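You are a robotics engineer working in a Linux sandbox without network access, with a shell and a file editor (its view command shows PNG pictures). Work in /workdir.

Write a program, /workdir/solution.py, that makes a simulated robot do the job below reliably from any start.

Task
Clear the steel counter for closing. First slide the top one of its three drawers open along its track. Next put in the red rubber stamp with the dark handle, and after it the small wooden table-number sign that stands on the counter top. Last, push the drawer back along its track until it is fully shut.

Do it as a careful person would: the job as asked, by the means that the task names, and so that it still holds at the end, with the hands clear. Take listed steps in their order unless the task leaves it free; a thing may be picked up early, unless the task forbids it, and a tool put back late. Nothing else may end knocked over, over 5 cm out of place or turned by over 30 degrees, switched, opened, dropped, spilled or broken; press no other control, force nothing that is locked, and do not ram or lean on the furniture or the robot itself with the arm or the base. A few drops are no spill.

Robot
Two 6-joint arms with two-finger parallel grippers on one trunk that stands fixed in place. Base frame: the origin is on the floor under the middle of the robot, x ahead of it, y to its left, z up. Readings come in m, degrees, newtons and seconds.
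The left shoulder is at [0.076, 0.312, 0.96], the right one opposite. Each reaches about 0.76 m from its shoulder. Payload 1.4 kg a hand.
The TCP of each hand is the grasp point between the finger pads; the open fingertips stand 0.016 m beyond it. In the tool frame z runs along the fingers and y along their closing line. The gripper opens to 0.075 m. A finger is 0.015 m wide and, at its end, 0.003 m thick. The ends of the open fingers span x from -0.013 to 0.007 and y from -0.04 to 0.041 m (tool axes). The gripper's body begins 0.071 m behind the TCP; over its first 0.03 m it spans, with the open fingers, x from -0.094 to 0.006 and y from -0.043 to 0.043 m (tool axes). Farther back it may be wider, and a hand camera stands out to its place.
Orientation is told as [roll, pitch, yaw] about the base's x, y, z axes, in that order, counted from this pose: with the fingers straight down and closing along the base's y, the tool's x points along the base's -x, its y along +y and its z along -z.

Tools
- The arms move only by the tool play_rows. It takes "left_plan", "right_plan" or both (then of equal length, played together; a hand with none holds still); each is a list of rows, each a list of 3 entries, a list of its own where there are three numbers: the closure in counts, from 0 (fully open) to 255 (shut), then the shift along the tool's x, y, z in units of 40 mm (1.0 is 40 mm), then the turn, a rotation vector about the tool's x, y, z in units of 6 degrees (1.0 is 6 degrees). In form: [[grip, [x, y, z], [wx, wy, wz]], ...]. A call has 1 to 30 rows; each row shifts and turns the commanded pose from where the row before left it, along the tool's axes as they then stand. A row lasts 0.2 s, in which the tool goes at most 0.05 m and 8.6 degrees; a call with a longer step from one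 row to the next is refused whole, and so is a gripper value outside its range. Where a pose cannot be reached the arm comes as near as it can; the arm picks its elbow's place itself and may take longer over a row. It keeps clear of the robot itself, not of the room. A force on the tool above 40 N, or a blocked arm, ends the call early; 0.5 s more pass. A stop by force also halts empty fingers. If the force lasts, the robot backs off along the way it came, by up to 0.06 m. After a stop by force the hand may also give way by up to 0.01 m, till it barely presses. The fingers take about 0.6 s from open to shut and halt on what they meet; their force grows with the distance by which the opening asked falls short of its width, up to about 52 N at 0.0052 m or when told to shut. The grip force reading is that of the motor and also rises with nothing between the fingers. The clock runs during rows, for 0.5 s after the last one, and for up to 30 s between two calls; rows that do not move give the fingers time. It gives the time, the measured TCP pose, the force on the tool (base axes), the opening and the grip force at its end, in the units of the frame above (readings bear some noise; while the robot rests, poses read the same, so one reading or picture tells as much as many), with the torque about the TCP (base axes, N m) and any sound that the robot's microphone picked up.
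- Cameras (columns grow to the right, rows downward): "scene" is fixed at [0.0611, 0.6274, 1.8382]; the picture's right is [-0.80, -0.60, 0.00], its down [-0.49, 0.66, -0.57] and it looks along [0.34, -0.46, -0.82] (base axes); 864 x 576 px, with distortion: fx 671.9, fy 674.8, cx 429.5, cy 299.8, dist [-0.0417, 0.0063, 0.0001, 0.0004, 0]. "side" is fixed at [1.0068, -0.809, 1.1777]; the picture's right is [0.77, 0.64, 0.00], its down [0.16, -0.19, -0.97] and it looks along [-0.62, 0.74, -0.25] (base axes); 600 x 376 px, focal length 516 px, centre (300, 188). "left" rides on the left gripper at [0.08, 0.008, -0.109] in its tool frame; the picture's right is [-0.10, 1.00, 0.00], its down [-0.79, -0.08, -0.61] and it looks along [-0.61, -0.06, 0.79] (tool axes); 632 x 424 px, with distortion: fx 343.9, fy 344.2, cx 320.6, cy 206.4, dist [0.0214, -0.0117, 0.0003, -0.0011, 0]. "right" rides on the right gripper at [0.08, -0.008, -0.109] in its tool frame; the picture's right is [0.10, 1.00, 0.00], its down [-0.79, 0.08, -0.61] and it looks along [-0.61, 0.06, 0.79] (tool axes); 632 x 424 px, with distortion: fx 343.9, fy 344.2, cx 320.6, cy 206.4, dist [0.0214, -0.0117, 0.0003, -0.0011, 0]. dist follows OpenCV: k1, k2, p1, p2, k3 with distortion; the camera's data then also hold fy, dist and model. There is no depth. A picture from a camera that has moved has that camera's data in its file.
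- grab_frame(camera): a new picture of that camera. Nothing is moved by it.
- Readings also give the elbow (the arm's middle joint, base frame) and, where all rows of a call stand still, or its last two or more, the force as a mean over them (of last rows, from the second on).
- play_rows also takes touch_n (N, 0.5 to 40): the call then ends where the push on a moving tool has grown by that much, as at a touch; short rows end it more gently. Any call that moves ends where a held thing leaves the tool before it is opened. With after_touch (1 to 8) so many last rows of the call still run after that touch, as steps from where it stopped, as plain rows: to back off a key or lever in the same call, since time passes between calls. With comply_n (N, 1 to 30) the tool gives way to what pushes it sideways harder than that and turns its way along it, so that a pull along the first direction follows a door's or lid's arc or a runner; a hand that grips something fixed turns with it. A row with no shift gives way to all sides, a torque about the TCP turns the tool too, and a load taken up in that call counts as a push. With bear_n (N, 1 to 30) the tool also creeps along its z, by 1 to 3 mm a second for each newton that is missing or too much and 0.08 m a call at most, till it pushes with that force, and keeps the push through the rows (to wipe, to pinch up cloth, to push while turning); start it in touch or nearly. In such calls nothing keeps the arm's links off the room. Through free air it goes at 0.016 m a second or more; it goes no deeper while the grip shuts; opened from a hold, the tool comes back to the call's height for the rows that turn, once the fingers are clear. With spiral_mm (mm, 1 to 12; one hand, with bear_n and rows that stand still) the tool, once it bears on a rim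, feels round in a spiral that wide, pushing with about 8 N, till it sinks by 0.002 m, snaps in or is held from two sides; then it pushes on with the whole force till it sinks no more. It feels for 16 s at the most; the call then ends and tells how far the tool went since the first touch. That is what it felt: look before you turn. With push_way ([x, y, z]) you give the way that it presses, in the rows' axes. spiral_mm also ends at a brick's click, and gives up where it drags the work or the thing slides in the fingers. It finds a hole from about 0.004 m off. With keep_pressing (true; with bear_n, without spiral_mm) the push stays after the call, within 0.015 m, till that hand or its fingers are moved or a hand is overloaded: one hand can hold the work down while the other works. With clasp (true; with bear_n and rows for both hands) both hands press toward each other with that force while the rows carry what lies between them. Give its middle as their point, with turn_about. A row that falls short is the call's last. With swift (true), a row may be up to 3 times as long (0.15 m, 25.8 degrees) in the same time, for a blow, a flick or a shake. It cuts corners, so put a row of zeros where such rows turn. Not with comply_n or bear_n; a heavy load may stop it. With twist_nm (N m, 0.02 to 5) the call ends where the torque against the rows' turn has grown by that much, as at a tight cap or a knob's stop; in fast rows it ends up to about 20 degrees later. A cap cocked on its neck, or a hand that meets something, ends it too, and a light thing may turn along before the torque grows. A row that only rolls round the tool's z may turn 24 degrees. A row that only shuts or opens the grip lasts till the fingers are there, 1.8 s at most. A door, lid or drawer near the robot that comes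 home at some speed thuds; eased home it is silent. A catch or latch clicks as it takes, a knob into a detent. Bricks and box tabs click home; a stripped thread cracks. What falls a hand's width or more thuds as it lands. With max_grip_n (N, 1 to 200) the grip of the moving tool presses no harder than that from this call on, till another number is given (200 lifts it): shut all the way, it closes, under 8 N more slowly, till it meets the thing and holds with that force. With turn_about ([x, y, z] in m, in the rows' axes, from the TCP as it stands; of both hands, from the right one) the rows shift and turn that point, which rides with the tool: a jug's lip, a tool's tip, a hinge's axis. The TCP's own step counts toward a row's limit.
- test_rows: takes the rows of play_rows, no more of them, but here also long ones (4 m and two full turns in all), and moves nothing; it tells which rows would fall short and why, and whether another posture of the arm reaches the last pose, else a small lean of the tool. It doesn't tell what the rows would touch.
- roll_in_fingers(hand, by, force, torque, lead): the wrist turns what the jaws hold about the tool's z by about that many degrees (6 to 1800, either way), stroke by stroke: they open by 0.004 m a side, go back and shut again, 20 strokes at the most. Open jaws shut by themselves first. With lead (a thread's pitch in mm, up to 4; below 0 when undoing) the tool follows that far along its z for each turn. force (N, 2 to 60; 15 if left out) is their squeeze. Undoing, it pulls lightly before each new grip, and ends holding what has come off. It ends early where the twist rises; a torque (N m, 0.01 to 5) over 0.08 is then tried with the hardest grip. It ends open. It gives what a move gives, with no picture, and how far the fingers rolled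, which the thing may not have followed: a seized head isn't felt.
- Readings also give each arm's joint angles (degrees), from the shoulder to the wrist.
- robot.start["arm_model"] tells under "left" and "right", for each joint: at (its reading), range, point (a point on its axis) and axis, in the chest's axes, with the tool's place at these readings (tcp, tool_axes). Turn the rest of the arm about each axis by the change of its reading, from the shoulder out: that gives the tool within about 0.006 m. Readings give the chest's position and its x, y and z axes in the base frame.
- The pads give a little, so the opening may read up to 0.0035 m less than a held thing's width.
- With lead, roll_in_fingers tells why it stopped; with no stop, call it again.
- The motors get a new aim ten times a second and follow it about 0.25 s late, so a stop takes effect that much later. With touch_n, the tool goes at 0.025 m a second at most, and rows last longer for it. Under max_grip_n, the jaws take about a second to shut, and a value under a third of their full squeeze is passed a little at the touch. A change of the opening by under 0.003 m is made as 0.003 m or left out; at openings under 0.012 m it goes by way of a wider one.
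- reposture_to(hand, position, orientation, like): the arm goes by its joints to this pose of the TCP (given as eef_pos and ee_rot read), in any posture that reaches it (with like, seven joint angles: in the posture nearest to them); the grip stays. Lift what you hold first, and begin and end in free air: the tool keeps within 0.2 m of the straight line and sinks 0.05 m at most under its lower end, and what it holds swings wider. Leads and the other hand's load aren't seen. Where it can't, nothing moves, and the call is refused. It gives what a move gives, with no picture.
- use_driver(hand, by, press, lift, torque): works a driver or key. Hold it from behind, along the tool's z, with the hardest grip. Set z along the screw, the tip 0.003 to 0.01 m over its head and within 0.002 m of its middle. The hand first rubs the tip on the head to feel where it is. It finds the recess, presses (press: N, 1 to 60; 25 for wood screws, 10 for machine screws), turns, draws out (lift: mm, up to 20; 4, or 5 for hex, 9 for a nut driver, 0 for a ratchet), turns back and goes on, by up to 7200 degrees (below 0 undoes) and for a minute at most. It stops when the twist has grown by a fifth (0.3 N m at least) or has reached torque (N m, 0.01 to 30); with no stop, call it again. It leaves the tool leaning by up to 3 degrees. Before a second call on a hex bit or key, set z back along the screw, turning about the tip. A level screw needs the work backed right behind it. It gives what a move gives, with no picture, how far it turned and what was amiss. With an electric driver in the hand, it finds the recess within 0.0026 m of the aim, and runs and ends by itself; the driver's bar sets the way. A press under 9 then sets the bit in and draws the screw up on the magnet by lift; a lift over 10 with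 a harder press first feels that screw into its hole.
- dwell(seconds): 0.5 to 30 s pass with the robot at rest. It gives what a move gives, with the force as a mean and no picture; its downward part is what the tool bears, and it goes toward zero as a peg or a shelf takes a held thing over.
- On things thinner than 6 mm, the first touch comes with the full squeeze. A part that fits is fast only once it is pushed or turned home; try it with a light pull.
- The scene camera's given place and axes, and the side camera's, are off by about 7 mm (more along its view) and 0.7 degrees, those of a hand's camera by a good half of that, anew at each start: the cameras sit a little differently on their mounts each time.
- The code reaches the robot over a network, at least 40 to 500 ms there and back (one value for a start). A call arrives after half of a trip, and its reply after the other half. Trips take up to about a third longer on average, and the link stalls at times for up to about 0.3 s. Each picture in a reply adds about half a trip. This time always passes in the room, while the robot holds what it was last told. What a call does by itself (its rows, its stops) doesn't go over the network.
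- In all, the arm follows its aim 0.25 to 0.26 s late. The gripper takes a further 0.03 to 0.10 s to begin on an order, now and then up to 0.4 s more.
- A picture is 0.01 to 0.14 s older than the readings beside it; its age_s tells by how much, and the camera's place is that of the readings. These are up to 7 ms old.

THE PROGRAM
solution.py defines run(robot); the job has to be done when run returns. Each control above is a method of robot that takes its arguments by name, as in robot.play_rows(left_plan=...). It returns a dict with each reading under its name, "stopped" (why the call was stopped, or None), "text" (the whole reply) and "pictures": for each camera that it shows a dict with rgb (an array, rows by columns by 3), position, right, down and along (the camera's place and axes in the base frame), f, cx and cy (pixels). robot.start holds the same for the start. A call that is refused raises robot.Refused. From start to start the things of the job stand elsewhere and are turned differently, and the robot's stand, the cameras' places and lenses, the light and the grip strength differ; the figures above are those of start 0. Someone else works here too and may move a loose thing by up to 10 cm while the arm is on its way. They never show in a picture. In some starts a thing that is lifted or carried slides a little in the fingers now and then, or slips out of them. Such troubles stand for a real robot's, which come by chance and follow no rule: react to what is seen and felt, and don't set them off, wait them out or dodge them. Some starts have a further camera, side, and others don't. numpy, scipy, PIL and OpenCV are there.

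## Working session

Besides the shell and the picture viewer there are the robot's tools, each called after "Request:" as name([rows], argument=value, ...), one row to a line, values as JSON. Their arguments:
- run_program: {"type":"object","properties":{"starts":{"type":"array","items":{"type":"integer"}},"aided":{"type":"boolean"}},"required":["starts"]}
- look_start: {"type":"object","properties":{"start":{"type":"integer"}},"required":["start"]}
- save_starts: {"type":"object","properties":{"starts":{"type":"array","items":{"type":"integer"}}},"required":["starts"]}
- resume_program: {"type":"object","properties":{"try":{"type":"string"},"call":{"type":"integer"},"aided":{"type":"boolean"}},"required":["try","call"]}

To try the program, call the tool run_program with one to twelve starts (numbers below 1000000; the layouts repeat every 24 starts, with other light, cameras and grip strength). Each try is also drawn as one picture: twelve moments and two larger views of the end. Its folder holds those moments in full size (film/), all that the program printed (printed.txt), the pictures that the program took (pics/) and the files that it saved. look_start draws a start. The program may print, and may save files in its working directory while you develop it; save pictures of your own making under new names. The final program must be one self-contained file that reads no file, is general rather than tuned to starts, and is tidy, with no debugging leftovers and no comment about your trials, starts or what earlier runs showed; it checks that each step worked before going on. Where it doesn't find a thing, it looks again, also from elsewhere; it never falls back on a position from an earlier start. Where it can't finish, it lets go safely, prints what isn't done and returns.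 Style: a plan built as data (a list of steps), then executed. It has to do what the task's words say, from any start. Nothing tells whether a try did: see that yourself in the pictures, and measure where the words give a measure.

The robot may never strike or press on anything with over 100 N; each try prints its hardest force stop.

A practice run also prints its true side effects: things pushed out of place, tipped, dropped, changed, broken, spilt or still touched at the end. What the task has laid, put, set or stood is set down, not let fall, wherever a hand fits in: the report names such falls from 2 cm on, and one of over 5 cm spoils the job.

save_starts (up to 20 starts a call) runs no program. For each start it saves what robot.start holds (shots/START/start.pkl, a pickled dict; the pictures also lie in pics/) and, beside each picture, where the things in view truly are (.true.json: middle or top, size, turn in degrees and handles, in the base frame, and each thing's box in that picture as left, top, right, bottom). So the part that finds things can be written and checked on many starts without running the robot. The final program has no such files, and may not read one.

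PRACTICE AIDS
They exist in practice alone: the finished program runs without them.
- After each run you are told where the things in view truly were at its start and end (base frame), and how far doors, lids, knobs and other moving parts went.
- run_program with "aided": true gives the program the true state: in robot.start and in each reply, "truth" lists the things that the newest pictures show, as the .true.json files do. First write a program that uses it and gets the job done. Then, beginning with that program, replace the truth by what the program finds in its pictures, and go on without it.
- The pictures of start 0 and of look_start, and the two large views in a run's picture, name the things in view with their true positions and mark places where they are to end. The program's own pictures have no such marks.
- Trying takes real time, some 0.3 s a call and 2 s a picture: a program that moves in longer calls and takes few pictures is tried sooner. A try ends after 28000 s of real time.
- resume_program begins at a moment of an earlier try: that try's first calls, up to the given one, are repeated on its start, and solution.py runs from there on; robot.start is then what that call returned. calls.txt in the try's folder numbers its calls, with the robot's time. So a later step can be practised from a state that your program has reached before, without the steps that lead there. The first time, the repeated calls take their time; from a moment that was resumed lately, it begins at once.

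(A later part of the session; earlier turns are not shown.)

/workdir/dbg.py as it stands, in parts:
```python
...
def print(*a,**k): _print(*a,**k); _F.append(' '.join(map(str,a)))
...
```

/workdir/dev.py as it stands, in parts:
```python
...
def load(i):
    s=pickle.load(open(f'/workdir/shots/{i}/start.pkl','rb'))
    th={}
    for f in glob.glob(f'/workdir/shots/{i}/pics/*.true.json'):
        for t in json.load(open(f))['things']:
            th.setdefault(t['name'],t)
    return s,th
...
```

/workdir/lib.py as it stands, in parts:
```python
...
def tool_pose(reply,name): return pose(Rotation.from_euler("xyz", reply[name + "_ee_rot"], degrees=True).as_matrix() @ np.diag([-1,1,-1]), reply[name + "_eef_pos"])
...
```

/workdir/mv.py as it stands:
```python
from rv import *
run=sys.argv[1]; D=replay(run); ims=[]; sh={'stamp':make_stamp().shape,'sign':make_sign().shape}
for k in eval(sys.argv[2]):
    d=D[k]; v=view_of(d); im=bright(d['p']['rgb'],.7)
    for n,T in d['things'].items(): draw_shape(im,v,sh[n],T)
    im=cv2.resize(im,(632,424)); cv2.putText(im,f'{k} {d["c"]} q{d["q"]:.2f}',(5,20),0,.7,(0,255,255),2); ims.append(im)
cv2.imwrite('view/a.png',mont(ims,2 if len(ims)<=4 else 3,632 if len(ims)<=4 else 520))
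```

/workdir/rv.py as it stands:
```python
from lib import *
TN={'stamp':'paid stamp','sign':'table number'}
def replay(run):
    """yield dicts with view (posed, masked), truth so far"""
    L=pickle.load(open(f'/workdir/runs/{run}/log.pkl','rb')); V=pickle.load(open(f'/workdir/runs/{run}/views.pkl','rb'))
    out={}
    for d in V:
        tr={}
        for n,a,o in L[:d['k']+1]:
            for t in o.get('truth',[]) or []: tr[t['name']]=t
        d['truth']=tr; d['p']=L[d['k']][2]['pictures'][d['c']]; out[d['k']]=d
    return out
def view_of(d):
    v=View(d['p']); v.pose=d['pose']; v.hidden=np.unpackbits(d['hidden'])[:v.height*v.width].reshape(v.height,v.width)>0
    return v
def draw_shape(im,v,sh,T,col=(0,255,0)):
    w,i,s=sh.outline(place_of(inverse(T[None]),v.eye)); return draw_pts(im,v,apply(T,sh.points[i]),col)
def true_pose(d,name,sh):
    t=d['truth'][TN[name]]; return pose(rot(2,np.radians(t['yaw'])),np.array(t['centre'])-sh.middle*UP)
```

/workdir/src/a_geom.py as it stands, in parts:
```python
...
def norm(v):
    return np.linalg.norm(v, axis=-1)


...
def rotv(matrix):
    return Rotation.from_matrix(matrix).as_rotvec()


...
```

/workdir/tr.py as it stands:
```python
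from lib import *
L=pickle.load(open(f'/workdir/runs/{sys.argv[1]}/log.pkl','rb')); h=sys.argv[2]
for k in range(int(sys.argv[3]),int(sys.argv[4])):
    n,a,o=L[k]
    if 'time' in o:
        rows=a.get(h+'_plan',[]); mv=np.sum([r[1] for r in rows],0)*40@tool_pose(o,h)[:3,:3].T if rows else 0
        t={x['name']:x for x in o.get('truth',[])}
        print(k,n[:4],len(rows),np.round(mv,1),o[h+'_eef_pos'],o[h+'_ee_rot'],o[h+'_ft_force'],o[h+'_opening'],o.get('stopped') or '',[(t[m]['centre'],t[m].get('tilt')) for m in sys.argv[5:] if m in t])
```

View /workdir/view/a.png

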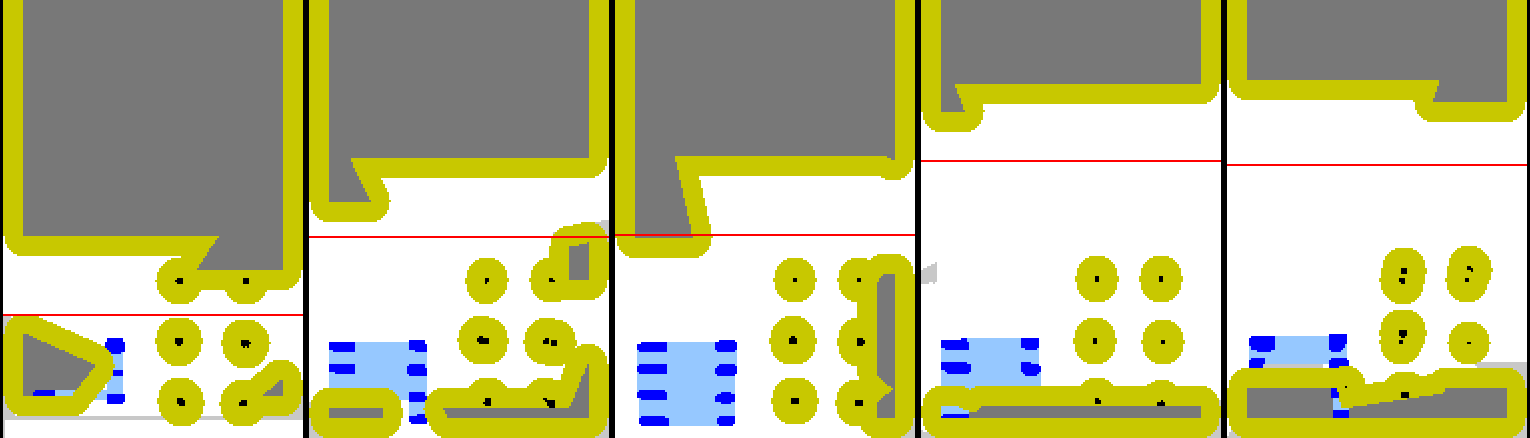

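Request:
run_program(starts=[3,4,5,6,7,8,9,13,40], aided=true)

```text
start 3: the program ran to its end; ended at 202 s after 91 calls; force stops 0; side effects: none; picture: runs/008_start3/film.png
truly, at the start (base frame, m): top counter drawer middle [0.551, 0.343, 0.744], slid to 0.0 (shut 0.0, open 0.46); paid stamp middle [0.539, 0.281, 0.916], turned 153.0 degrees; table number middle [0.43, 0.236, 0.921], turned 154.0 degrees; dish cloth middle [0.422, 0.697, 0.897], its own corners [[0.524, 0.687, 0.891], [0.406, 0.666, 0.881], [0.311, 0.737, 0.881], [0.523, 0.757, 0.881]], 34% lying open; dish cloth middle [0.6, 0.611, 0.898], its own corners [[0.645, 0.714, 0.881], [0.601, 0.642, 0.881], [0.609, 0.571, 0.881], [0.69, 0.599, 0.881]], 27% lying open; middle counter drawer middle [0.551, 0.337, 0.544], slid to 0.0 (shut 0.0, open 0.46)
truly, at the end (base frame, m): top counter drawer middle [0.551, -0.049, 0.744], slid to 0.3919 (shut 0.0, open 0.46); paid stamp middle [0.443, -0.078, 0.749], turned 171.0 degrees; inside of the top counter drawer top [0.551, 0.029, 0.713], turned -180.0 degrees; table number middle [0.429, 0.018, 0.754], turned 177.0 degrees; ballpoint pen middle [0.445, -0.133, 0.718], turned 2.0 degrees; till roll middle [0.582, -0.046, 0.741], turned 13.0 degrees; ballpoint pen middle [0.445, -0.161, 0.718], turned 0.0 degrees; till roll middle [0.581, -0.123, 0.741], turned -10.0 degrees; ballpoint pen middle [0.445, -0.195, 0.718], turned -2.0 degrees; ballpoint pen middle [0.447, -0.226, 0.718], turned 1.0 degrees; till roll middle [0.664, -0.046, 0.741], turned -6.0 degrees; till roll middle [0.583, -0.2, 0.741], turned -3.0 degrees; till roll middle [0.666, -0.125, 0.741], turned 4.0 degrees; till roll middle [0.663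, -0.202, 0.741], turned 9.0 degrees; middle counter drawer middle [0.551, 0.337, 0.544], slid to 0.0 (shut 0.0, open 0.46)
truly, parts that move: top counter drawer slides from 0 (shut) to 460 (open) mm: 0 at the start, 0 to 391.9 on the way, 391.9 at the end; middle counter drawer slides from 0 (shut) to 460 (open) mm: 0 at the start, 0 to 0 on the way, 0 at the end; calculator clear key slides from 0 (shut) to 2 (open) mm: -0 at the start, -0 to -0 on the way, -0 at the end; calculator one key slides from 0 (shut) to 2 (open) mm: -0 at the start, -0 to -0 on the way, -0 at the end; calculator zero key slides from 0 (shut) to 2 (open) mm: -0 at the start, -0 to -0 on the way, -0 at the end; calculator four key slides from 0 (shut) to 2 (open) mm: -0 at the start, -0 to -0 on the way, -0 at the end; calculator two key slides from 0 (shut) to 2 (open) mm: -0 at the start, -0 to -0 on the way, -0 at the end; calculator seven key slides from 0 (shut) to 2 (open) mm: -0 at the start, -0 to -0 on the way, -0 at the end
put the sign into the drawer: the left arm finds no free way
put the sign into the drawer: the left arm finds no free way
put the sign into the drawer: the left arm finds no free way
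put the sign into the drawer: the left arm finds no free way
put the sign into the drawer: the left arm finds no free way
put the sign into the drawer: the left arm finds no free way
put the sign into the drawer: the left arm finds no free way
draw the hands clear: the left arm finds no free way
draw the hands clear: the left arm finds no free way
draw the hands clear: the left arm finds no free way
Not done: put the sign into the drawer; push the drawer shut; draw the hands clear.

start 4: the program ran to its end; ended at 172 s after 81 calls; force stops 0; side effects: none; picture: runs/008_start4/film.png
truly, at the start (base frame, m): top counter drawer middle [0.551, 0.343, 0.744], slid to 0.0 (shut 0.0, open 0.46); paid stamp middle [0.455, 0.24, 0.916], turned -92.0 degrees; table number middle [0.398, 0.144, 0.921], turned -94.0 degrees; dish cloth middle [0.422, 0.697, 0.897], its own corners [[0.524, 0.687, 0.891], [0.406, 0.666, 0.881], [0.311, 0.737, 0.881], [0.523, 0.757, 0.881]], 34% lying open; dish cloth middle [0.6, 0.611, 0.898], its own corners [[0.645, 0.714, 0.881], [0.601, 0.642, 0.881], [0.609, 0.571, 0.881], [0.69, 0.599, 0.881]], 27% lying open
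truly, at the end (base frame, m): top counter drawer middle [0.551, -0.049, 0.744], slid to 0.3921 (shut 0.0, open 0.46); paid stamp middle [0.626, 0.014, 0.749], turned -70.0 degrees; inside of the top counter drawer top [0.551, 0.028, 0.713], turned -180.0 degrees; table number middle [0.398, 0.144, 0.921], turned -94.0 degrees; till roll middle [0.582, -0.046, 0.741], turned 13.0 degrees; till roll middle [0.664, -0.046, 0.741], turned -6.0 degrees; till roll middle [0.581, -0.123, 0.741], turned -10.0 degrees; till roll middle [0.666, -0.125, 0.741], turned 4.0 degrees; ballpoint pen middle [0.445, -0.133, 0.718], turned 2.0 degrees; till roll middle [0.583, -0.2, 0.741], turned -3.0 degrees; ballpoint pen middle [0.445, -0.162, 0.718], turned 0.0 degrees; till roll middle [0.663, -0.203, 0.741], turned 9.0 degrees; ballpoint pen middle [0.445, -0.195, 0.718], turned -2.0 degrees; middle counter drawer middle [0.551, 0.337, 0.544], slid to 0.0 (shut 0.0, open 0.46)
truly, parts that move: top counter drawer slides from 0 (shut) to 460 (open) mm: 0 at the start, 0 to 392.1 on the way, 392.1 at the end; middle counter drawer slides from 0 (shut) to 460 (open) mm: 0 at the start, 0 to 0 on the way, 0 at the end
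put the stamp into the drawer: the stamp doesn't show where it was
put the sign into the drawer: the left arm finds no free way
put the sign into the drawer: the left arm finds no free way
put the sign into the drawer: the left arm finds no free way
put the sign into the drawer: the left arm finds no free way
put the sign into the drawer: the left arm finds no free way
put the sign into the drawer: the left arm finds no free way
put the sign into the drawer: the left arm finds no free way
draw the hands clear: the left arm finds no free way
draw the hands clear: the left arm finds no free way
draw the hands clear: the left arm finds no free way
Not done: put the sign into the drawer; push the drawer shut; draw the hands clear.

start 5: the program ran to its end; ended at 184 s after 70 calls; force stops 0; side effects: none; picture: runs/008_start5/film.png
truly, at the start (base frame, m): top counter drawer middle [0.601, 0.393, 0.744], slid to 0.0 (shut 0.0, open 0.46); paid stamp middle [0.557, 0.276, 0.916], turned 178.0 degrees; table number middle [0.452, 0.351, 0.921], turned 94.0 degrees; dish cloth middle [0.472, 0.747, 0.897], its own corners [[0.574, 0.737, 0.891], [0.456, 0.716, 0.881], [0.361, 0.787, 0.881], [0.573, 0.807, 0.881]], 34% lying open; dish cloth middle [0.65, 0.661, 0.898], its own corners [[0.695, 0.764, 0.881], [0.651, 0.692, 0.881], [0.659, 0.621, 0.881], [0.74, 0.649, 0.881]], 27% lying open
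truly, at the end (base frame, m): top counter drawer middle [0.601, -0.003, 0.744], slid to 0.3955 (shut 0.0, open 0.46); paid stamp middle [0.633, 0.076, 0.749], turned 169.0 degrees; inside of the top counter drawer top [0.601, 0.075, 0.713], turned -180.0 degrees; table number middle [0.452, 0.351, 0.921], turned 94.0 degrees; till roll middle [0.632, 0.0, 0.741], turned 13.0 degrees; till roll middle [0.714, 0.001, 0.741], turned -6.0 degrees; till roll middle [0.631, -0.077, 0.741], turned -10.0 degrees; ballpoint pen middle [0.495, -0.086, 0.718], turned 2.0 degrees; till roll middle [0.716, -0.078, 0.741], turned 4.0 degrees; ballpoint pen middle [0.495, -0.115, 0.718], turned 0.0 degrees; till roll middle [0.633, -0.154, 0.741], turned -3.0 degrees; till roll middle [0.713, -0.156, 0.741], turned 9.0 degrees; middle counter drawer middle [0.601, 0.387, 0.544], slid to 0.0 (shut 0.0, open 0.46)
truly, parts that move: top counter drawer slides from 0 (shut) to 460 (open) mm: 0 at the start, 0 to 395.5 on the way, 395.5 at the end; middle counter drawer slides from 0 (shut) to 460 (open) mm: 0 at the start, 0 to 0 on the way, 0 at the end; calculator clear key slides from 0 (shut) to 2 (open) mm: -0 at the start, -0 to -0 on the way, -0 at the end; calculator zero key slides from 0 (shut) to 2 (open) mm: -0 at the start, -0 to -0 on the way, -0 at the end; calculator two key slides from 0 (shut) to 2 (open) mm: -0 at the start, -0 to -0 on the way, -0 at the end; calculator divide key slides from 0 (shut) to 2 (open) mm: -0 at the start, -0 to -0 on the way, -0 at the end
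put the stamp into the drawer: the stamp doesn't show where it was
put the sign into the drawer: the left arm finds no free way
put the sign into the drawer: the left arm finds no free way
put the sign into the drawer: the left arm finds no free way
put the sign into the drawer: the left arm finds no free way
put the sign into the drawer: the left arm finds no free way
put the sign into the drawer: the left arm finds no free way
put the sign into the drawer: the left arm finds no free way
draw the hands clear: the left arm finds no free way
draw the hands clear: the left arm finds no free way
draw the hands clear: the left arm finds no free way
Not done: put the sign into the drawer; push the drawer shut; draw the hands clear.

start 6: the program ran to its end; ended at 313 s after 114 calls; force stops 0; side effects: none; picture: runs/008_start6/film.png
truly, at the start (base frame, m): top counter drawer middle [0.551, 0.343, 0.744], slid to 0.0 (shut 0.0, open 0.46); paid stamp middle [0.459, 0.264, 0.916], turned -168.0 degrees; table number middle [0.421, 0.168, 0.921], turned -130.0 degrees; dish cloth middle [0.422, 0.697, 0.897], its own corners [[0.524, 0.687, 0.891], [0.406, 0.666, 0.881], [0.311, 0.737, 0.881], [0.523, 0.757, 0.881]], 34% lying open; dish cloth middle [0.6, 0.611, 0.898], its own corners [[0.645, 0.714, 0.881], [0.601, 0.642, 0.881], [0.609, 0.571, 0.881], [0.69, 0.599, 0.881]], 27% lying open; middle counter drawer middle [0.551, 0.337, 0.544], slid to 0.0 (shut 0.0, open 0.46)
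truly, at the end (base frame, m): top counter drawer middle [0.551, 0.343, 0.744], slid to 0.0 (shut 0.0, open 0.46); paid stamp middle [0.429, 0.398, 0.749], turned -149.0 degrees; table number middle [0.523, 0.419, 0.754], turned -121.0 degrees; dish cloth middle [0.422, 0.697, 0.897], its own corners [[0.524, 0.687, 0.891], [0.406, 0.666, 0.881], [0.311, 0.737, 0.881], [0.523, 0.757, 0.881]], 34% lying open
truly, parts that move: top counter drawer slides from 0 (shut) to 460 (open) mm: 0 at the start, 0 to 391.1 on the way, 0 at the end; middle counter drawer slides from 0 (shut) to 460 (open) mm: 0 at the start, 0 to 0 on the way, 0 at the end; calculator clear key slides from 0 (shut) to 2 (open) mm: -0 at the start, -0 to -0 on the way, -0 at the end; calculator one key slides from 0 (shut) to 2 (open) mm: -0 at the start, -0 to -0 on the way, -0 at the end; calculator zero key slides from 0 (shut) to 2 (open) mm: -0 at the start, -0 to -0 on the way, -0 at the end
put the stamp into the drawer: the left arm finds no free way
put the stamp into the drawer: the left arm finds no free way
put the stamp into the drawer: the left arm finds no free way
put the stamp into the drawer: the left arm finds no free way
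The stamp and the sign are in the top drawer, and it is shut.

start 7: the program ran to its end; ended at 439 s after 193 calls; force stops 0; side effects: none; picture: runs/008_start7/film.png
truly, at the start (base frame, m): top counter drawer middle [0.601, 0.393, 0.744], slid to 0.0 (shut 0.0, open 0.46); paid stamp middle [0.486, 0.19, 0.916], turned 73.0 degrees; table number middle [0.482, 0.295, 0.921], turned -70.0 degrees; dish cloth middle [0.472, 0.747, 0.897], its own corners [[0.574, 0.737, 0.891], [0.456, 0.716, 0.881], [0.361, 0.787, 0.881], [0.573, 0.807, 0.881]], 34% lying open; dish cloth middle [0.65, 0.661, 0.898], its own corners [[0.695, 0.764, 0.881], [0.651, 0.692, 0.881], [0.659, 0.621, 0.881], [0.74, 0.649, 0.881]], 27% lying open
truly, at the end (base frame, m): top counter drawer middle [0.601, 0.001, 0.744], slid to 0.3915 (shut 0.0, open 0.46); paid stamp middle [0.565, 0.071, 0.749], turned 77.0 degrees; inside of the top counter drawer top [0.601, 0.079, 0.713], turned -180.0 degrees; table number middle [0.483, 0.299, 0.921], turned -69.0 degrees; dish cloth middle [0.472, 0.747, 0.897], its own corners [[0.574, 0.737, 0.891], [0.456, 0.716, 0.881], [0.361, 0.787, 0.881], [0.573, 0.807, 0.881]], 34% lying open
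truly, parts that move: top counter drawer slides from 0 (shut) to 460 (open) mm: 0 at the start, 0 to 391.6 on the way, 391.5 at the end; middle counter drawer slides from 0 (shut) to 460 (open) mm: 0 at the start, 0 to 0 on the way, 0 at the end
put the sign into the drawer: the sign doesn't show where it was
put the sign into the drawer: the sign can't go on: it doesn't get down
put the sign into the drawer: the sign can't go on: it doesn't get down
put the sign into the drawer: the sign can't go on: it doesn't get down
put the sign into the drawer: the sign can't go on: it doesn't get down
put the sign into the drawer: the sign can't go on: it doesn't get down
put the sign into the drawer: the sign can't go on: it doesn't get down
Not done: put the sign into the drawer; push the drawer shut; draw the hands clear.

start 8: the program ran to its end; ended at 349 s after 122 calls; force stops 0; side effects: none; picture: runs/008_start8/film.png
truly, at the start (base frame, m): top counter drawer middle [0.551, 0.343, 0.744], slid to 0.0 (shut 0.0, open 0.46); paid stamp middle [0.503, 0.154, 0.916], turned 41.0 degrees; table number middle [0.425, 0.22, 0.921], turned -165.0 degrees; dish cloth middle [0.422, 0.697, 0.897], its own corners [[0.524, 0.687, 0.891], [0.406, 0.666, 0.881], [0.311, 0.737, 0.881], [0.523, 0.757, 0.881]], 34% lying open; dish cloth middle [0.6, 0.611, 0.898], its own corners [[0.645, 0.714, 0.881], [0.601, 0.642, 0.881], [0.609, 0.571, 0.881], [0.69, 0.599, 0.881]], 27% lying open
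truly, at the end (base frame, m): top counter drawer middle [0.551, 0.343, 0.744], slid to -0.0 (shut 0.0, open 0.46); paid stamp middle [0.505, 0.305, 0.749], turned -26.0 degrees; table number middle [0.43, 0.399, 0.754], turned 180.0 degrees; dish cloth middle [0.422, 0.697, 0.897], its own corners [[0.524, 0.687, 0.891], [0.406, 0.666, 0.881], [0.311, 0.737, 0.881], [0.523, 0.757, 0.881]], 34% lying open
truly, parts that move: top counter drawer slides from 0 (shut) to 460 (open) mm: 0 at the start, 0 to 390.5 on the way, -0 at the end; middle counter drawer slides from 0 (shut) to 460 (open) mm: 0 at the start, 0 to 0 on the way, 0 at the end; calculator clear key slides from 0 (shut) to 2 (open) mm: -0 at the start, -0 to -0 on the way, -0 at the end; calculator one key slides from 0 (shut) to 2 (open) mm: -0 at the start, -0 to -0 on the way, -0 at the end; calculator zero key slides from 0 (shut) to 2 (open) mm: -0 at the start, -0 to -0 on the way, -0 at the end
put the sign into the drawer: the left arm finds no free way
put the sign into the drawer: the left arm finds no free way
The stamp and the sign are in the top drawer, and it is shut.

start 9: the program ran to its end; ended at 223 s after 99 calls; force stops 0; side effects: none; picture: runs/008_start9/film.png
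truly, at the start (base frame, m): top counter drawer middle [0.551, 0.343, 0.744], slid to 0.0 (shut 0.0, open 0.46); paid stamp middle [0.493, 0.16, 0.916], turned 125.0 degrees; table number middle [0.405, 0.138, 0.921], turned -140.0 degrees; dish cloth middle [0.422, 0.697, 0.897], its own corners [[0.524, 0.687, 0.891], [0.406, 0.666, 0.881], [0.311, 0.737, 0.881], [0.523, 0.757, 0.881]], 34% lying open; dish cloth middle [0.6, 0.611, 0.898], its own corners [[0.645, 0.714, 0.881], [0.601, 0.642, 0.881], [0.609, 0.571, 0.881], [0.69, 0.599, 0.881]], 27% lying open; middle counter drawer middle [0.551, 0.337, 0.544], slid to 0.0 (shut 0.0, open 0.46)
truly, at the end (base frame, m): top counter drawer middle [0.551, -0.049, 0.744], slid to 0.3917 (shut 0.0, open 0.46); paid stamp middle [0.439, -0.07, 0.749], turned 120.0 degrees; inside of the top counter drawer top [0.551, 0.029, 0.713], turned -180.0 degrees; table number middle [0.441, 0.019, 0.754], turned 180.0 degrees; ballpoint pen middle [0.445, -0.133, 0.718], turned 2.0 degrees; till roll middle [0.582, -0.046, 0.741], turned 13.0 degrees; ballpoint pen middle [0.445, -0.161, 0.718], turned 0.0 degrees; till roll middle [0.581, -0.123, 0.741], turned -10.0 degrees; ballpoint pen middle [0.445, -0.194, 0.718], turned -2.0 degrees; ballpoint pen middle [0.447, -0.226, 0.718], turned 1.0 degrees; till roll middle [0.664, -0.045, 0.741], turned -6.0 degrees; till roll middle [0.583, -0.2, 0.741], turned -3.0 degrees; till roll middle [0.666, -0.125, 0.741], turned 4.0 degrees; till roll middle [0.663, -0.202, 0.741], turned 9.0 degrees; middle counter drawer middle [0.551, 0.337, 0.544], slid to 0.0 (shut 0.0, open 0.46)
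truly, parts that move: top counter drawer slides from 0 (shut) to 460 (open) mm: 0 at the start, 0 to 391.7 on the way, 391.7 at the end; middle counter drawer slides from 0 (shut) to 460 (open) mm: 0 at the start, 0 to 0 on the way, 0 at the end
put the sign into the drawer: the left arm finds no free way
put the sign into the drawer: the left arm finds no free way
put the sign into the drawer: the left arm finds no free way
put the sign into the drawer: the left arm finds no free way
put the sign into the drawer: the left arm finds no free way
put the sign into the drawer: the left arm finds no free way
put the sign into the drawer: the left arm finds no free way
draw the hands clear: the left arm finds no free way
draw the hands clear: the left arm finds no free way
draw the hands clear: the left arm finds no free way
Not done: put the sign into the drawer; push the drawer shut; draw the hands clear.

start 13: the program ran to its end; ended at 369 s after 137 calls; force stops 0; side effects: none; picture: runs/008_start13/film.png
truly, at the start (base frame, m): top counter drawer middle [0.551, 0.343, 0.744], slid to 0.0 (shut 0.0, open 0.46); paid stamp middle [0.545, 0.265, 0.916], turned 94.0 degrees; table number middle [0.452, 0.212, 0.921], turned -140.0 degrees; dish cloth middle [0.422, 0.697, 0.897], its own corners [[0.524, 0.687, 0.891], [0.406, 0.666, 0.881], [0.311, 0.737, 0.881], [0.523, 0.757, 0.881]], 34% lying open; dish cloth middle [0.6, 0.611, 0.898], its own corners [[0.645, 0.714, 0.881], [0.601, 0.642, 0.881], [0.609, 0.571, 0.881], [0.69, 0.599, 0.881]], 27% lying open
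truly, at the end (base frame, m): top counter drawer middle [0.551, 0.343, 0.744], slid to 0.0 (shut 0.0, open 0.46); paid stamp middle [0.527, 0.314, 0.749], turned 48.0 degrees; table number middle [0.456, 0.415, 0.754], turned 178.0 degrees; dish cloth middle [0.422, 0.697, 0.897], its own corners [[0.524, 0.687, 0.891], [0.406, 0.666, 0.881], [0.311, 0.737, 0.881], [0.523, 0.757, 0.881]], 34% lying open
truly, parts that move: top counter drawer slides from 0 (shut) to 460 (open) mm: 0 at the start, 0 to 391.9 on the way, 0 at the end; middle counter drawer slides from 0 (shut) to 460 (open) mm: 0 at the start, 0 to 0 on the way, 0 at the end; calculator one key slides from 0 (shut) to 2 (open) mm: -0 at the start, -0 to -0 on the way, -0 at the end; calculator zero key slides from 0 (shut) to 2 (open) mm: -0 at the start, -0 to -0 on the way, -0 at the end; calculator four key slides from 0 (shut) to 2 (open) mm: -0 at the start, -0 to -0 on the way, -0 at the end; calculator two key slides from 0 (shut) to 2 (open) mm: -0 at the start, -0 to -0 on the way, -0 at the end; calculator divide key slides from 0 (shut) to 2 (open) mm: -0 at the start, -0 to -0 on the way, -0 at the end; calculator seven key slides from 0 (shut) to 2 (open) mm: -0 at the start, -0 to -0 on the way, -0 at the end
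put the stamp into the drawer: the stamp doesn't show where it was
put the sign into the drawer: the left arm finds no free way
put the sign into the drawer: the left arm finds no free way
The stamp and the sign are in the top drawer, and it is shut.

start 40: the program ran to its end; ended at 389 s after 139 calls; force stops 0; side effects: none; picture: runs/008_start40/film.png
truly, at the start (base frame, m): top counter drawer middle [0.632, -0.077, 0.744], slid to 0.0 (shut 0.0, open 0.46); paid stamp middle [0.518, -0.008, 0.916], turned -42.0 degrees; table number middle [0.445, -0.048, 0.921], turned 151.0 degrees; dish cloth middle [0.792, 0.265, 0.897], its own corners [[0.856, 0.186, 0.891], [0.759, 0.255, 0.881], [0.741, 0.372, 0.881], [0.905, 0.236, 0.881]], 34% lying open
truly, at the end (base frame, m): top counter drawer middle [0.632, -0.077, 0.744], slid to -0.0 (shut 0.0, open 0.46); table number middle [0.466, -0.09, 0.761], turned 124.0 degrees; soy milk slide middle [-0.299, 0.504, 1.134], slid to 0.1 (shut 0.0, open 0.1)
truly, parts that move: top counter drawer slides from 0 (shut) to 460 (open) mm: 0 at the start, 0 to 208.2 on the way, -0 at the end; soy milk slide slides from 0 (shut) to 100 (open) mm: 100 at the start, 100 to 100 on the way, 100 at the end; middle counter drawer slides from 0 (shut) to 460 (open) mm: 0 at the start, 0 to 0 on the way, 0 at the end; calculator clear key slides from 0 (shut) to 2 (open) mm: -0 at the start, -0 to -0 on the way, -0 at the end; calculator one key slides from 0 (shut) to 2 (open) mm: -0 at the start, -0 to -0 on the way, -0 at the end; calculator zero key slides from 0 (shut) to 2 (open) mm: -0 at the start, -0 to -0 on the way, -0 at the end; calculator divide key slides from 0 (shut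) to 2 (open) mm: -0 at the start, -0 to -0 on the way, -0 at the end; calculator equals key slides from 0 (shut) to 2 (open) mm: -0 at the start, -0 to -0 on the way, -0 at the end
put the stamp into the drawer: the right arm finds no free way
put the stamp into the drawer: the right arm finds no free way
put the stamp into the drawer: the right arm finds no free way
put the stamp into the drawer: the right arm finds no free way
put the stamp into the drawer: the stamp can't go on: there is no room for it
The stamp and the sign are in the top drawer, and it is shut.
```

```bash
cd /workdir && for s in 3 4 5 9; do echo "== $s"; grep -B6 -m1 "no free way" runs/008_start$s/dbg.txt | cut -c1-150; done; echo == 7; grep -A22 -m1 "held sign" runs/008_start7/dbg.txt | cut -c1-150; sed -n '/def route/,/return None/p' src/c_arm.py
```

```text
== 3
[79 185s] adjust sign left level 0.713 h0 g 1.00 tilt -24 spot (-120,327) tuck  0
[81 189s] look left q 0.26 slid 0.3942 bar err [-0.3  0.3  0. ] slid err 2.3
[81 189s] adjust sign left level 0.713 h0 g 1.00 tilt -24 spot (-120,328) tuck  0
[88 198s] let go: lowest 0.7136 lag [ -2.3  -0.1 -10.9] force [-0.8, 0.8, 4.0] err [ 7. -2.  1.] yaw 0 tilt 0
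[89 200s] grip left 0.0325 -> 0.0323
[91 202s] look left q 0.25 slid 0.3942 bar err [-0.4  0.3  0. ] slid err 2.3
put the sign into the drawer: the left arm finds no free way
== 4
[65 152s] look left q 0.00 slid 0.3932 bar err [5.3 1.  0. ] slid err 1.1
[65 152s] adjust stamp left level 0.713 h0 g 0.33 tilt -47 spot (  50,328) tuck  0
[78 169s] let go: lowest 0.7020 lag [ 0.5 -0.3 -5.7] force [-2.5, 1.7, 1.4] err [ -7.   3. -13.] yaw -5 tilt 1
[79 170s] grip left 0.05 -> 0.0499
[81 172s] look left q 0.00 slid 0.3932 bar err [5.3 1.  0. ] slid err 1.1
[81 172s]    sees stamp m 0.52 [0.6151 0.0151 0.7355] upright err [-11.   1. -14.] yaw -9 tilt 0
put the sign into the drawer: the left arm finds no free way
== 5
[61 169s] look left q 0.28 slid 0.3951 bar err [-4.1  2.7  0. ] slid err -0.4
[61 169s] adjust stamp left level 0.713 h0 g 0.57 tilt -43 spot (  36,334) tuck  0
[67 179s] let go: lowest 0.7143 lag [  0.    2.7 -11.2] force [-5.2, 1.4, 2.8] err [ 2. -1.  1.] yaw -0 tilt 1
[68 180s] grip left 0.05 -> 0.0496
[70 183s] look left q 0.00 slid 0.3951 bar err [-4.1  2.7  0. ] slid err -0.4
[70 183s]    sees stamp m 0.57 [0.6321 0.0725 0.7512] upright err [-1. -3.  2.] yaw 0 tilt 0
put the sign into the drawer: the left arm finds no free way
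== 9
[84 198s] adjust sign left level 0.713 h0 g 0.74 tilt -36 spot (-108,329) tuck  7
[87 204s] look left q 0.38 slid 0.3925 bar err [0.7 2.  0. ] slid err 0.8
[87 204s] adjust sign left level 0.713 h0 g 0.74 tilt -36 spot (-108,329) tuck  7
[96 219s] let go: lowest 0.7146 lag [ -2.    1.9 -12.1] force [-0.1, -0.6, 4.0] err [8. 0. 2.] yaw 0 tilt 0
[97 220s] grip left 0.0325 -> 0.0324
[99 222s] look left q 0.14 slid 0.3925 bar err [0.7 2.  0. ] slid err 0.8
put the sign into the drawer: the left arm finds no free way
== 7
[85 228s]    held sign open 0.0602 point [-2.2 -0.  -0.6] lean 0.0 err [-2. -4. -5.] yaw 1 tilt 11
[87 230s] look left q 0.07 slid 0.3939 bar err [-1.6  1.7  0. ] slid err 2.4
[87 230s]    held sign open 0.0602 point [-11.8   0.4  -9.3] lean 2.0 err [ 1. -3.  7.] yaw 1 tilt 12
[87 230s] adjust sign left level 0.713 h1 g 0.23 tilt -39 spot (-110,268) tuck  0
[89 236s] look left q 0.05 slid 0.3939 bar err [-1.6  1.7  0. ] slid err 2.4
[89 236s] adjust sign left level 0.713 h1 g 0.25 tilt -38 spot (-109,268) tuck  0
[91 242s] look left q 0.00 slid 0.3939 bar err [-1.6  1.7  0. ] slid err 2.4
[91 242s] adjust sign left level 0.713 h1 g 0.25 tilt -38 spot (-109,268) tuck  0
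[99 254s] look left q 0.00 slid 0.3939 bar err [-1.6  1.7  0. ] slid err 2.4
[99 254s] adjust sign left level 0.713 h1 g 0.07 tilt -38 spot (-109,268) tuck  0
put the sign into the drawer: the sign can't go on: it doesn't get down
[101 261s] adjust sign left level 0.713 h1 g 0.07 tilt -38 spot (-109,268) tuck  0
[103 263s] look left q 0.07 slid 0.3939 bar err [-1.6  1.7  0. ] slid err 2.4
[103 263s] adjust sign left level 0.713 h1 g 0.07 tilt -38 spot (-109,268) tuck  0
[106 270s] look left q 0.06 slid 0.3939 bar err [-1.6  1.7  0. ] slid err 2.4
[106 270s] adjust sign left level 0.713 h1 g 0.07 tilt -38 spot (-109,268) tuck  0
[116 284s] look left q 0.00 slid 0.3939 bar err [-1.6  1.7  0. ] slid err 2.4
[116 284s] adjust sign left level 0.713 h1 g 0.07 tilt -38 spot (-109,268) tuck  0
put the sign into the drawer: the sign can't go on: it doesn't get down
[118 292s] adjust sign left level 0.713 h1 g 0.07 tilt -38 spot (-109,268) tuck  0
[120 294s] look left q 0.07 slid 0.3939 bar err [-1.6  1.7  0. ] slid err 2.4
[120 294s] adjust sign left level 0.713 h1 g 0.07 tilt -38 spot (-109,268) tuck  0
[123 300s] look left q 0.06 slid 0.3939 bar err [-1.6  1.7  0. ] slid err 2.4
    def route(self, start, goal, in_hand, obstacles):
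        """Tool poses along a free way between two postures, or None."""
        ends = np.array([start, goal])
        end_gaps = self.clearance(ends, in_hand, obstacles)

        def leg(a, b):
            return np.linspace(a, b, 2 + int(np.abs(b - a).max() / 0.035))

        def is_free(q, wanted):
            from_ends = np.abs(q[:, None] - ends).max(-1)
            needed = np.minimum(wanted, (end_gaps - 0.003 + 0.06 * from_ends).min(-1))
            return self.clearance(q, in_hand, obstacles) >= needed

        def ways_out(T):
            """Postures with the tool drawn back and raised from a pose."""
            far = RNG.random((50, 1))
            back, up = far * RNG.uniform(0, [0.15, 0.3], (50, 2)).T[..., None]
            return self.solve(shifted(T, up * UP - back * T[:3, 2] + far * RNG.normal(size=(50, 3)) * 0.03))

        for wanted, spread in ((0.035, 0.25), (0.025, 0.45), (0.012, 0.7), (0.006, 0.5)):
            nodes = start + RNG.choice([0, 0.3, 0.7, 1], (240, 1)) * (goal - start)
            nodes = nodes + RNG.normal(size=nodes.shape) * RNG.random((240, 1)) * spread * [1, 1, 1, 1.5, 1, 1]
            nodes = np.vstack([nodes, *map(ways_out, self.tool(ends))])
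            nodes = np.clip(nodes, self.limits[:, 0] + MARGIN, self.limits[:, 1] - MARGIN)
            nodes = np.vstack([ends, nodes[is_free(nodes, wanted)]])
            cost = norm((nodes[:, None] - nodes) * [1, 1, 1, 0.6, 0.5, 0.3]) + 0.05
            passed = set()
            for _ in range(600):
                total, after = dijkstra(cost, indices=1, return_predecessors=True)
                if np.isinf(total[0]):
                    break
                chain = [0]
                while chain[-1] != 1:
                    chain.append(after[chain[-1]])
                for a, b in zip(chain, chain[1:]):
                    if (a, b) not in passed and not is_free(leg(nodes[a], nodes[b]), wanted).all():
                        cost[a, b] = cost[b, a] = np.inf
                        break
                    passed.add((a, b))
                else:
                    return self.tool(np.vstack([leg(nodes[a], nodes[b]) for a, b in zip(chain, chain[1:])]))
        return None
```

```bash
cd /workdir && export OMP_NUM_THREADS=1; grep -B26 -m1 "held sign" runs/008_start7/dbg.txt | cut -c1-140; python tr.py 008_start7 left 82 101 'table number'; python mv.py 008_start7 '[k for k in D if 66<k<100][-9:]'
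```

```text
[52 142s]    held stamp open 0.0282 point [-1.8  1.4 -8.6] lean 4.4 err [ 2. -2.  3.] yaw 0 tilt 1
[52 142s] adjust stamp right level 0.713 h0 g 0.38 tilt -54 spot ( -32,331) tuck 34
[58 154s] let go: lowest 0.7170 lag [ -4.9  -3.3 -14.8] force [-6.4, -5.4, 3.5] err [0. 0. 2.] yaw 0 tilt 4
[59 155s] grip right 0.05 -> 0.0499
[61 158s] look right q 0.28 slid 0.3940 bar err [-1.1  1.6  0. ] slid err 2.5
[61 158s]    sees stamp m 0.43 [0.5672 0.073  0.7496] upright err [5. 1. 1.] yaw -1 tilt 0
[64 169s] grip right 0.075 -> 0.0749
[65 169s] look scene q 0.36 slid 0.3939 bar err [-1.1  1.7  0. ] slid err 2.4
[65 169s]    sees sign m 0.58 [0.481  0.2924 0.9187] upright err [-1. -3. -2.] yaw -0 tilt 0
[65 169s] plan sign left level 0.713 h1 g 0.44 tilt -33 spot (-111,263) tuck  0
[67 180s] look left q 0.27 slid 0.3939 bar err [-1.9  1.9  0. ] slid err 2.4
[67 180s] adjust sign left level 0.713 h1 g 0.44 tilt -34 spot (-112,265) tuck  0
[69 186s] look left q 0.08 slid 0.3939 bar err [-1.9  1.9  0. ] slid err 2.4
put the sign into the drawer: the sign doesn't show where it was
[71 192s] look scene q 0.36 slid 0.3939 bar err [-1.9  1.9  0. ] slid err 2.4
[71 192s]    sees sign m 0.57 [0.4785 0.2945 0.9216] upright err [-3. -1.  1.] yaw 2 tilt 0
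[71 192s] plan sign left level 0.713 h1 g 0.44 tilt -38 spot (-108,266) tuck  0
[73 204s] look left q 0.40 slid 0.3939 bar err [-1.6  1.7  0. ] slid err 2.4
[73 204s] adjust sign left level 0.713 h1 g 0.44 tilt -38 spot (-108,266) tuck  0
[75 210s] look left q 0.07 slid 0.3939 bar err [-1.6  1.7  0. ] slid err 2.4
[75 210s] adjust sign left level 0.713 h1 g 0.44 tilt -38 spot (-108,266) tuck  0
[79 218s] reach miss [0.6 0.7 3.4]
[80 218s] look left q 0.06 slid 0.3939 bar err [-1.6  1.7  0. ] slid err 2.4
[80 218s] adjust sign left level 0.713 h1 g 0.44 tilt -38 spot (-108,266) tuck  0
[84 226s] reach miss [-0.8  0.6  0. ]
[85 228s] grip left 0 -> 0.0602
[85 228s]    held sign open 0.0602 point [-2.2 -0.  -0.6] lean 0.0 err [-2. -4. -5.] yaw 1 tilt 11
82 play 2 [ 0.9 -0.2 -6.7] [0.4791, 0.2976, 0.9284] [14.1, -33.2, 14.1] [-2.9, -0.7, 0.2] 0.0749  [([0.482, 0.296, 0.921], 0)]
83 play 2 [-0.9 -0.3 -1.9] [0.4793, 0.298, 0.9278] [13.7, -32.9, 14.0] [-1.7, 0.2, 0.1] 0.0749  [([0.482, 0.296, 0.921], 0)]
84 play 2 [-1.1 -0.7 -1.3] [0.479, 0.2967, 0.9263] [13.8, -32.7, 13.9] [0.9, 0.5, 1.3] 0.0749  [([0.482, 0.296, 0.921], 0)]
85 play 1 [-0. -0.  0.] [0.4795, 0.2967, 0.9263] [13.7, -32.8, 14.1] [-0.6, -0.3, 1.2] 0.0602  [([0.481, 0.298, 0.927], 11)]
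86 play 6 [ 0.9 -0.1 40. ] [0.4768, 0.2967, 0.9534] [14.6, -31.0, 13.7] [-1.4, 0.1, -2.9] 0.0602  [([0.478, 0.298, 0.953], 12)]
88 play 18 [ -38.9 -275.9   -7.4] [0.5081, 0.0276, 0.9552] [15.4, -29.1, -13.1] [7.0, -5.1, 2.1] 0.0602  [([0.511, 0.032, 0.954], 14)]
90 play 14 [   1.    -3.2 -183.4] [0.5092, 0.024, 0.7795] [15.1, -30.3, -13.0] [-1.7, 0.7, 2.9] 0.0602  [([0.514, 0.029, 0.779], 13)]
92 play 3 [-0.8  2.4 -7.7] [0.5074, 0.0262, 0.7683] [15.7, -29.6, -13.2] [-6.2, 5.4, 0.2] 0.0602  [([0.512, 0.031, 0.768], 14)]
93 play 2 [1.1 0.2 3.5] [0.5069, 0.0275, 0.7693] [15.8, -29.3, -13.2] [-3.7, 2.9, 0.4] 0.0602  [([0.511, 0.031, 0.769], 14)]
94 play 2 [ 1.6 -1.1  2.5] [0.5084, 0.026, 0.7697] [15.8, -29.7, -13.6] [-1.7, 1.8, 0.5] 0.0602  [([0.513, 0.03, 0.769], 14)]
95 play 2 [0.1 0.4 2.1] [0.5087, 0.0263, 0.7701] [15.8, -29.7, -13.5] [3.5, -2.2, -1.7] 0.0602  [([0.513, 0.03, 0.769], 14)]
96 play 6 [  0.1  -0.2 -20.2] [0.5112, 0.0248, 0.7617] [15.4, -30.5, -13.3] [0.0, 0.2, 1.9] 0.0602  [([0.515, 0.028, 0.762], 13)]
97 play 3 [ 0.1 -0.1 -5. ] [0.5125, 0.0243, 0.7609] [15.3, -30.9, -13.2] [-1.4, 0.3, 4.7] 0.0602  [([0.516, 0.028, 0.761], 13)]
98 play 4 [-4.1  2.1 10.9] [0.5099, 0.0273, 0.7619] [15.9, -30.0, -13.4] [-7.0, 6.0, 1.1] 0.0602  [([0.513, 0.03, 0.762], 14)]
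100 play 3 [-1.3 -1.   9.9] [0.5038, 0.0303, 0.7636] [16.7, -28.3, -13.7] [-3.1, 2.1, -0.9] 0.0602  [([0.508, 0.034, 0.763], 15)]
```

View /workdir/view/a.png

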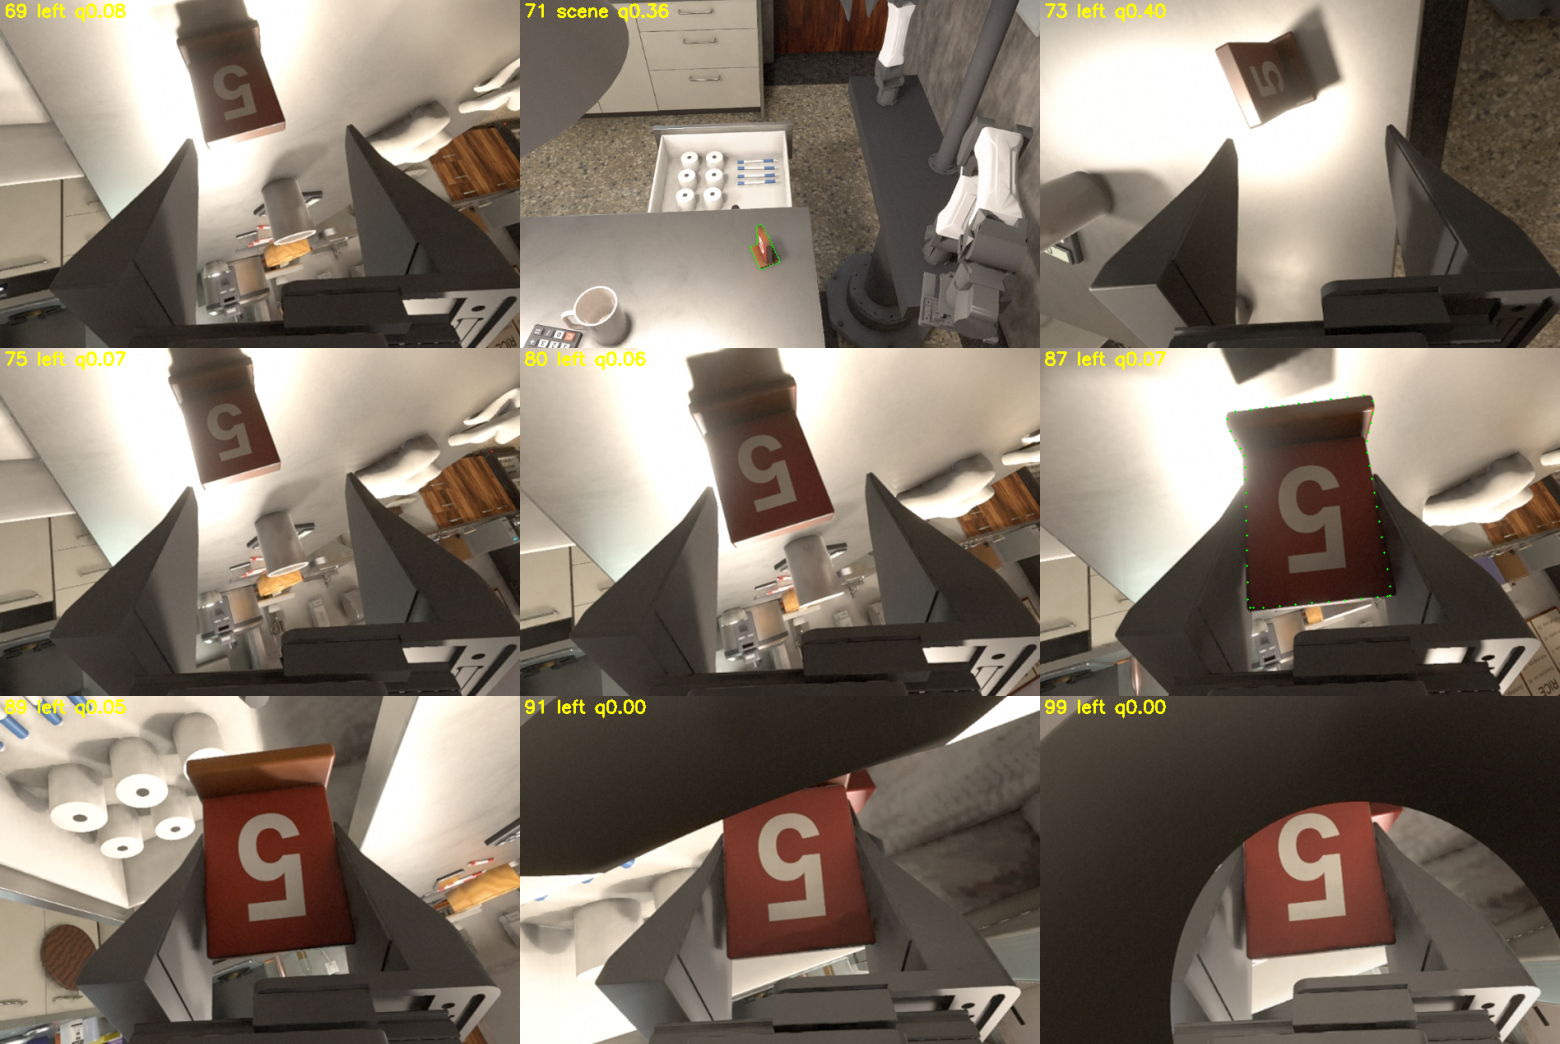

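```bash
cd /workdir && cat > t22.py <<'EOF'
from rv import *
for run in sys.argv[1:]:
    D=replay(run); L=pickle.load(open(f'/workdir/runs/{run}/log.pkl','rb')); print(run)
    for c in('left','right'):
        o=''
        for k,d in D.items():
            if d['c']==c:
                last=[x for n,a,x in L[:k] if 'time' in x][-1]; T=tool_pose(last,c); o+=' %d:%.2f/%.0f'%(k,d['q'],np.degrees(norm(rotv(d['tool'][:3,:3]@T[:3,:3].T))))
        print(' ',c,o[:230])
EOF
export OMP_NUM_THREADS=1; python t22.py $(ls runs | grep -E '^008'); python mv.py 008_start7 '[3,5,67,73]'
```

```text
008_start13
  left  5:0.42/3 35:0.34/3 38:0.38/2 43:0.38/2 50:0.31/1 53:0.36/1 56:0.25/1 60:0.24/1 62:0.23/2 66:0.44/2 74:0.41/2 80:0.39/1 83:0.32/1 88:0.25/1 95:0.19/2 97:0.28/2 100:0.18/2 112:0.14/2
  right  6:0.34/6 8:0.32/6 10:0.35/6 14:0.28/6 26:0.21/5 29:0.43/7 31:0.41/6 119:0.30/5 133:0.27/6 136:0.31/6
008_start3
  left  5:0.39/3 33:0.34/2 36:0.38/3 39:0.31/3 46:0.30/3 48:0.35/2 51:0.17/2 60:0.09/2 67:0.36/3 70:0.37/3 73:0.37/3 77:0.35/3 79:0.32/2 81:0.26/2 91:0.25/2
  right  6:0.36/2 8:0.31/2 10:0.34/2 14:0.28/1 24:0.22/1 27:0.47/2 29:0.38/2
008_start4
  left  5:0.34/3 36:0.09/3 39:0.23/4 42:0.17/4 49:0.09/4 52:0.23/4 55:0.13/4 60:0.13/4 62:0.19/4 65:0.00/4 81:0.00/4
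  right  6:0.30/2 8:0.35/2 10:0.31/2 14:0.28/2 26:0.21/2 29:0.38/3 31:0.38/3
008_start40
  left  5:0.00/0
  right  6:0.28/2 8:0.29/2 10:0.30/2 14:0.29/2 24:0.31/2 27:0.39/2 29:0.40/2 35:0.27/2 37:0.25/2 39:0.22/2 42:0.25/2 45:0.25/2 52:0.31/2 55:0.24/2 60:0.21/2 63:0.27/2 66:0.00/2 79:0.24/2 85:0.31/2 91:0.32/2 93:0.30/2 95:0.32/2 98:0.34/2 1
008_start5
  left  5:0.40/6 35:0.14/8 38:0.11/8 43:0.40/3 46:0.41/2 51:0.42/2 56:0.42/2 58:0.34/2 61:0.28/2 70:0.00/2
  right  6:0.32/4 8:0.32/4 10:0.32/3 14:0.26/4 25:0.31/4 28:0.42/4 30:0.37/4
008_start6
  left  5:0.38/1 33:0.37/2 36:0.34/3 41:0.29/3 46:0.28/3 48:0.31/2 51:0.21/2 61:0.05/2
  right  6:0.33/4 8:0.33/3 10:0.35/4 14:0.29/3 24:0.24/3 27:0.42/4 29:0.41/4 68:0.36/4 71:0.29/4 76:0.27/4 82:0.24/4 84:0.29/4 86:0.33/4 94:0.35/4 97:0.30/3 110:0.29/3 113:0.35/3
008_start7
  left  5:0.41/6 67:0.27/10 69:0.08/11 73:0.40/10 75:0.07/13 80:0.06/12 87:0.07/12 89:0.05/12 91:0.00/12 99:0.00/13 103:0.07/12 106:0.06/12 116:0.00/12 120:0.07/12 123:0.06/12 130:0.00/12 134:0.07/12 137:0.05/12 149:0.00/12 153:0.05/12 1
  right  6:0.32/4 8:0.31/3 10:0.30/3 14:0.25/2 24:0.29/2 27:0.44/3 30:0.38/3 36:0.34/3 39:0.31/3 42:0.28/3 47:0.18/3 49:0.28/3 52:0.33/3 61:0.28/3
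008_start8
  left  5:0.36/2 35:0.35/2 38:0.41/2 41:0.41/2 46:0.40/2 48:0.31/2 53:0.46/2 66:0.45/2 72:0.36/2 75:0.40/2 78:0.38/2 82:0.38/2 84:0.32/2 86:0.26/2 95:0.23/2
  right  6:0.32/5 8:0.30/7 10:0.33/6 14:0.27/7 25:0.29/7 28:0.45/7 31:0.38/6 102:0.27/7 118:0.27/7 121:0.30/7
008_start9
  left  5:0.40/4 34:0.36/7 37:0.33/6 42:0.29/6 47:0.26/6 49:0.32/6 52:0.17/6 62:0.36/6 69:0.36/4 72:0.38/6 75:0.36/6 82:0.39/6 84:0.32/6 87:0.38/6 99:0.14/6
  right  6:0.33/3 8:0.34/3 10:0.34/3 14:0.29/3 25:0.21/3 28:0.47/3 30:0.36/3
```

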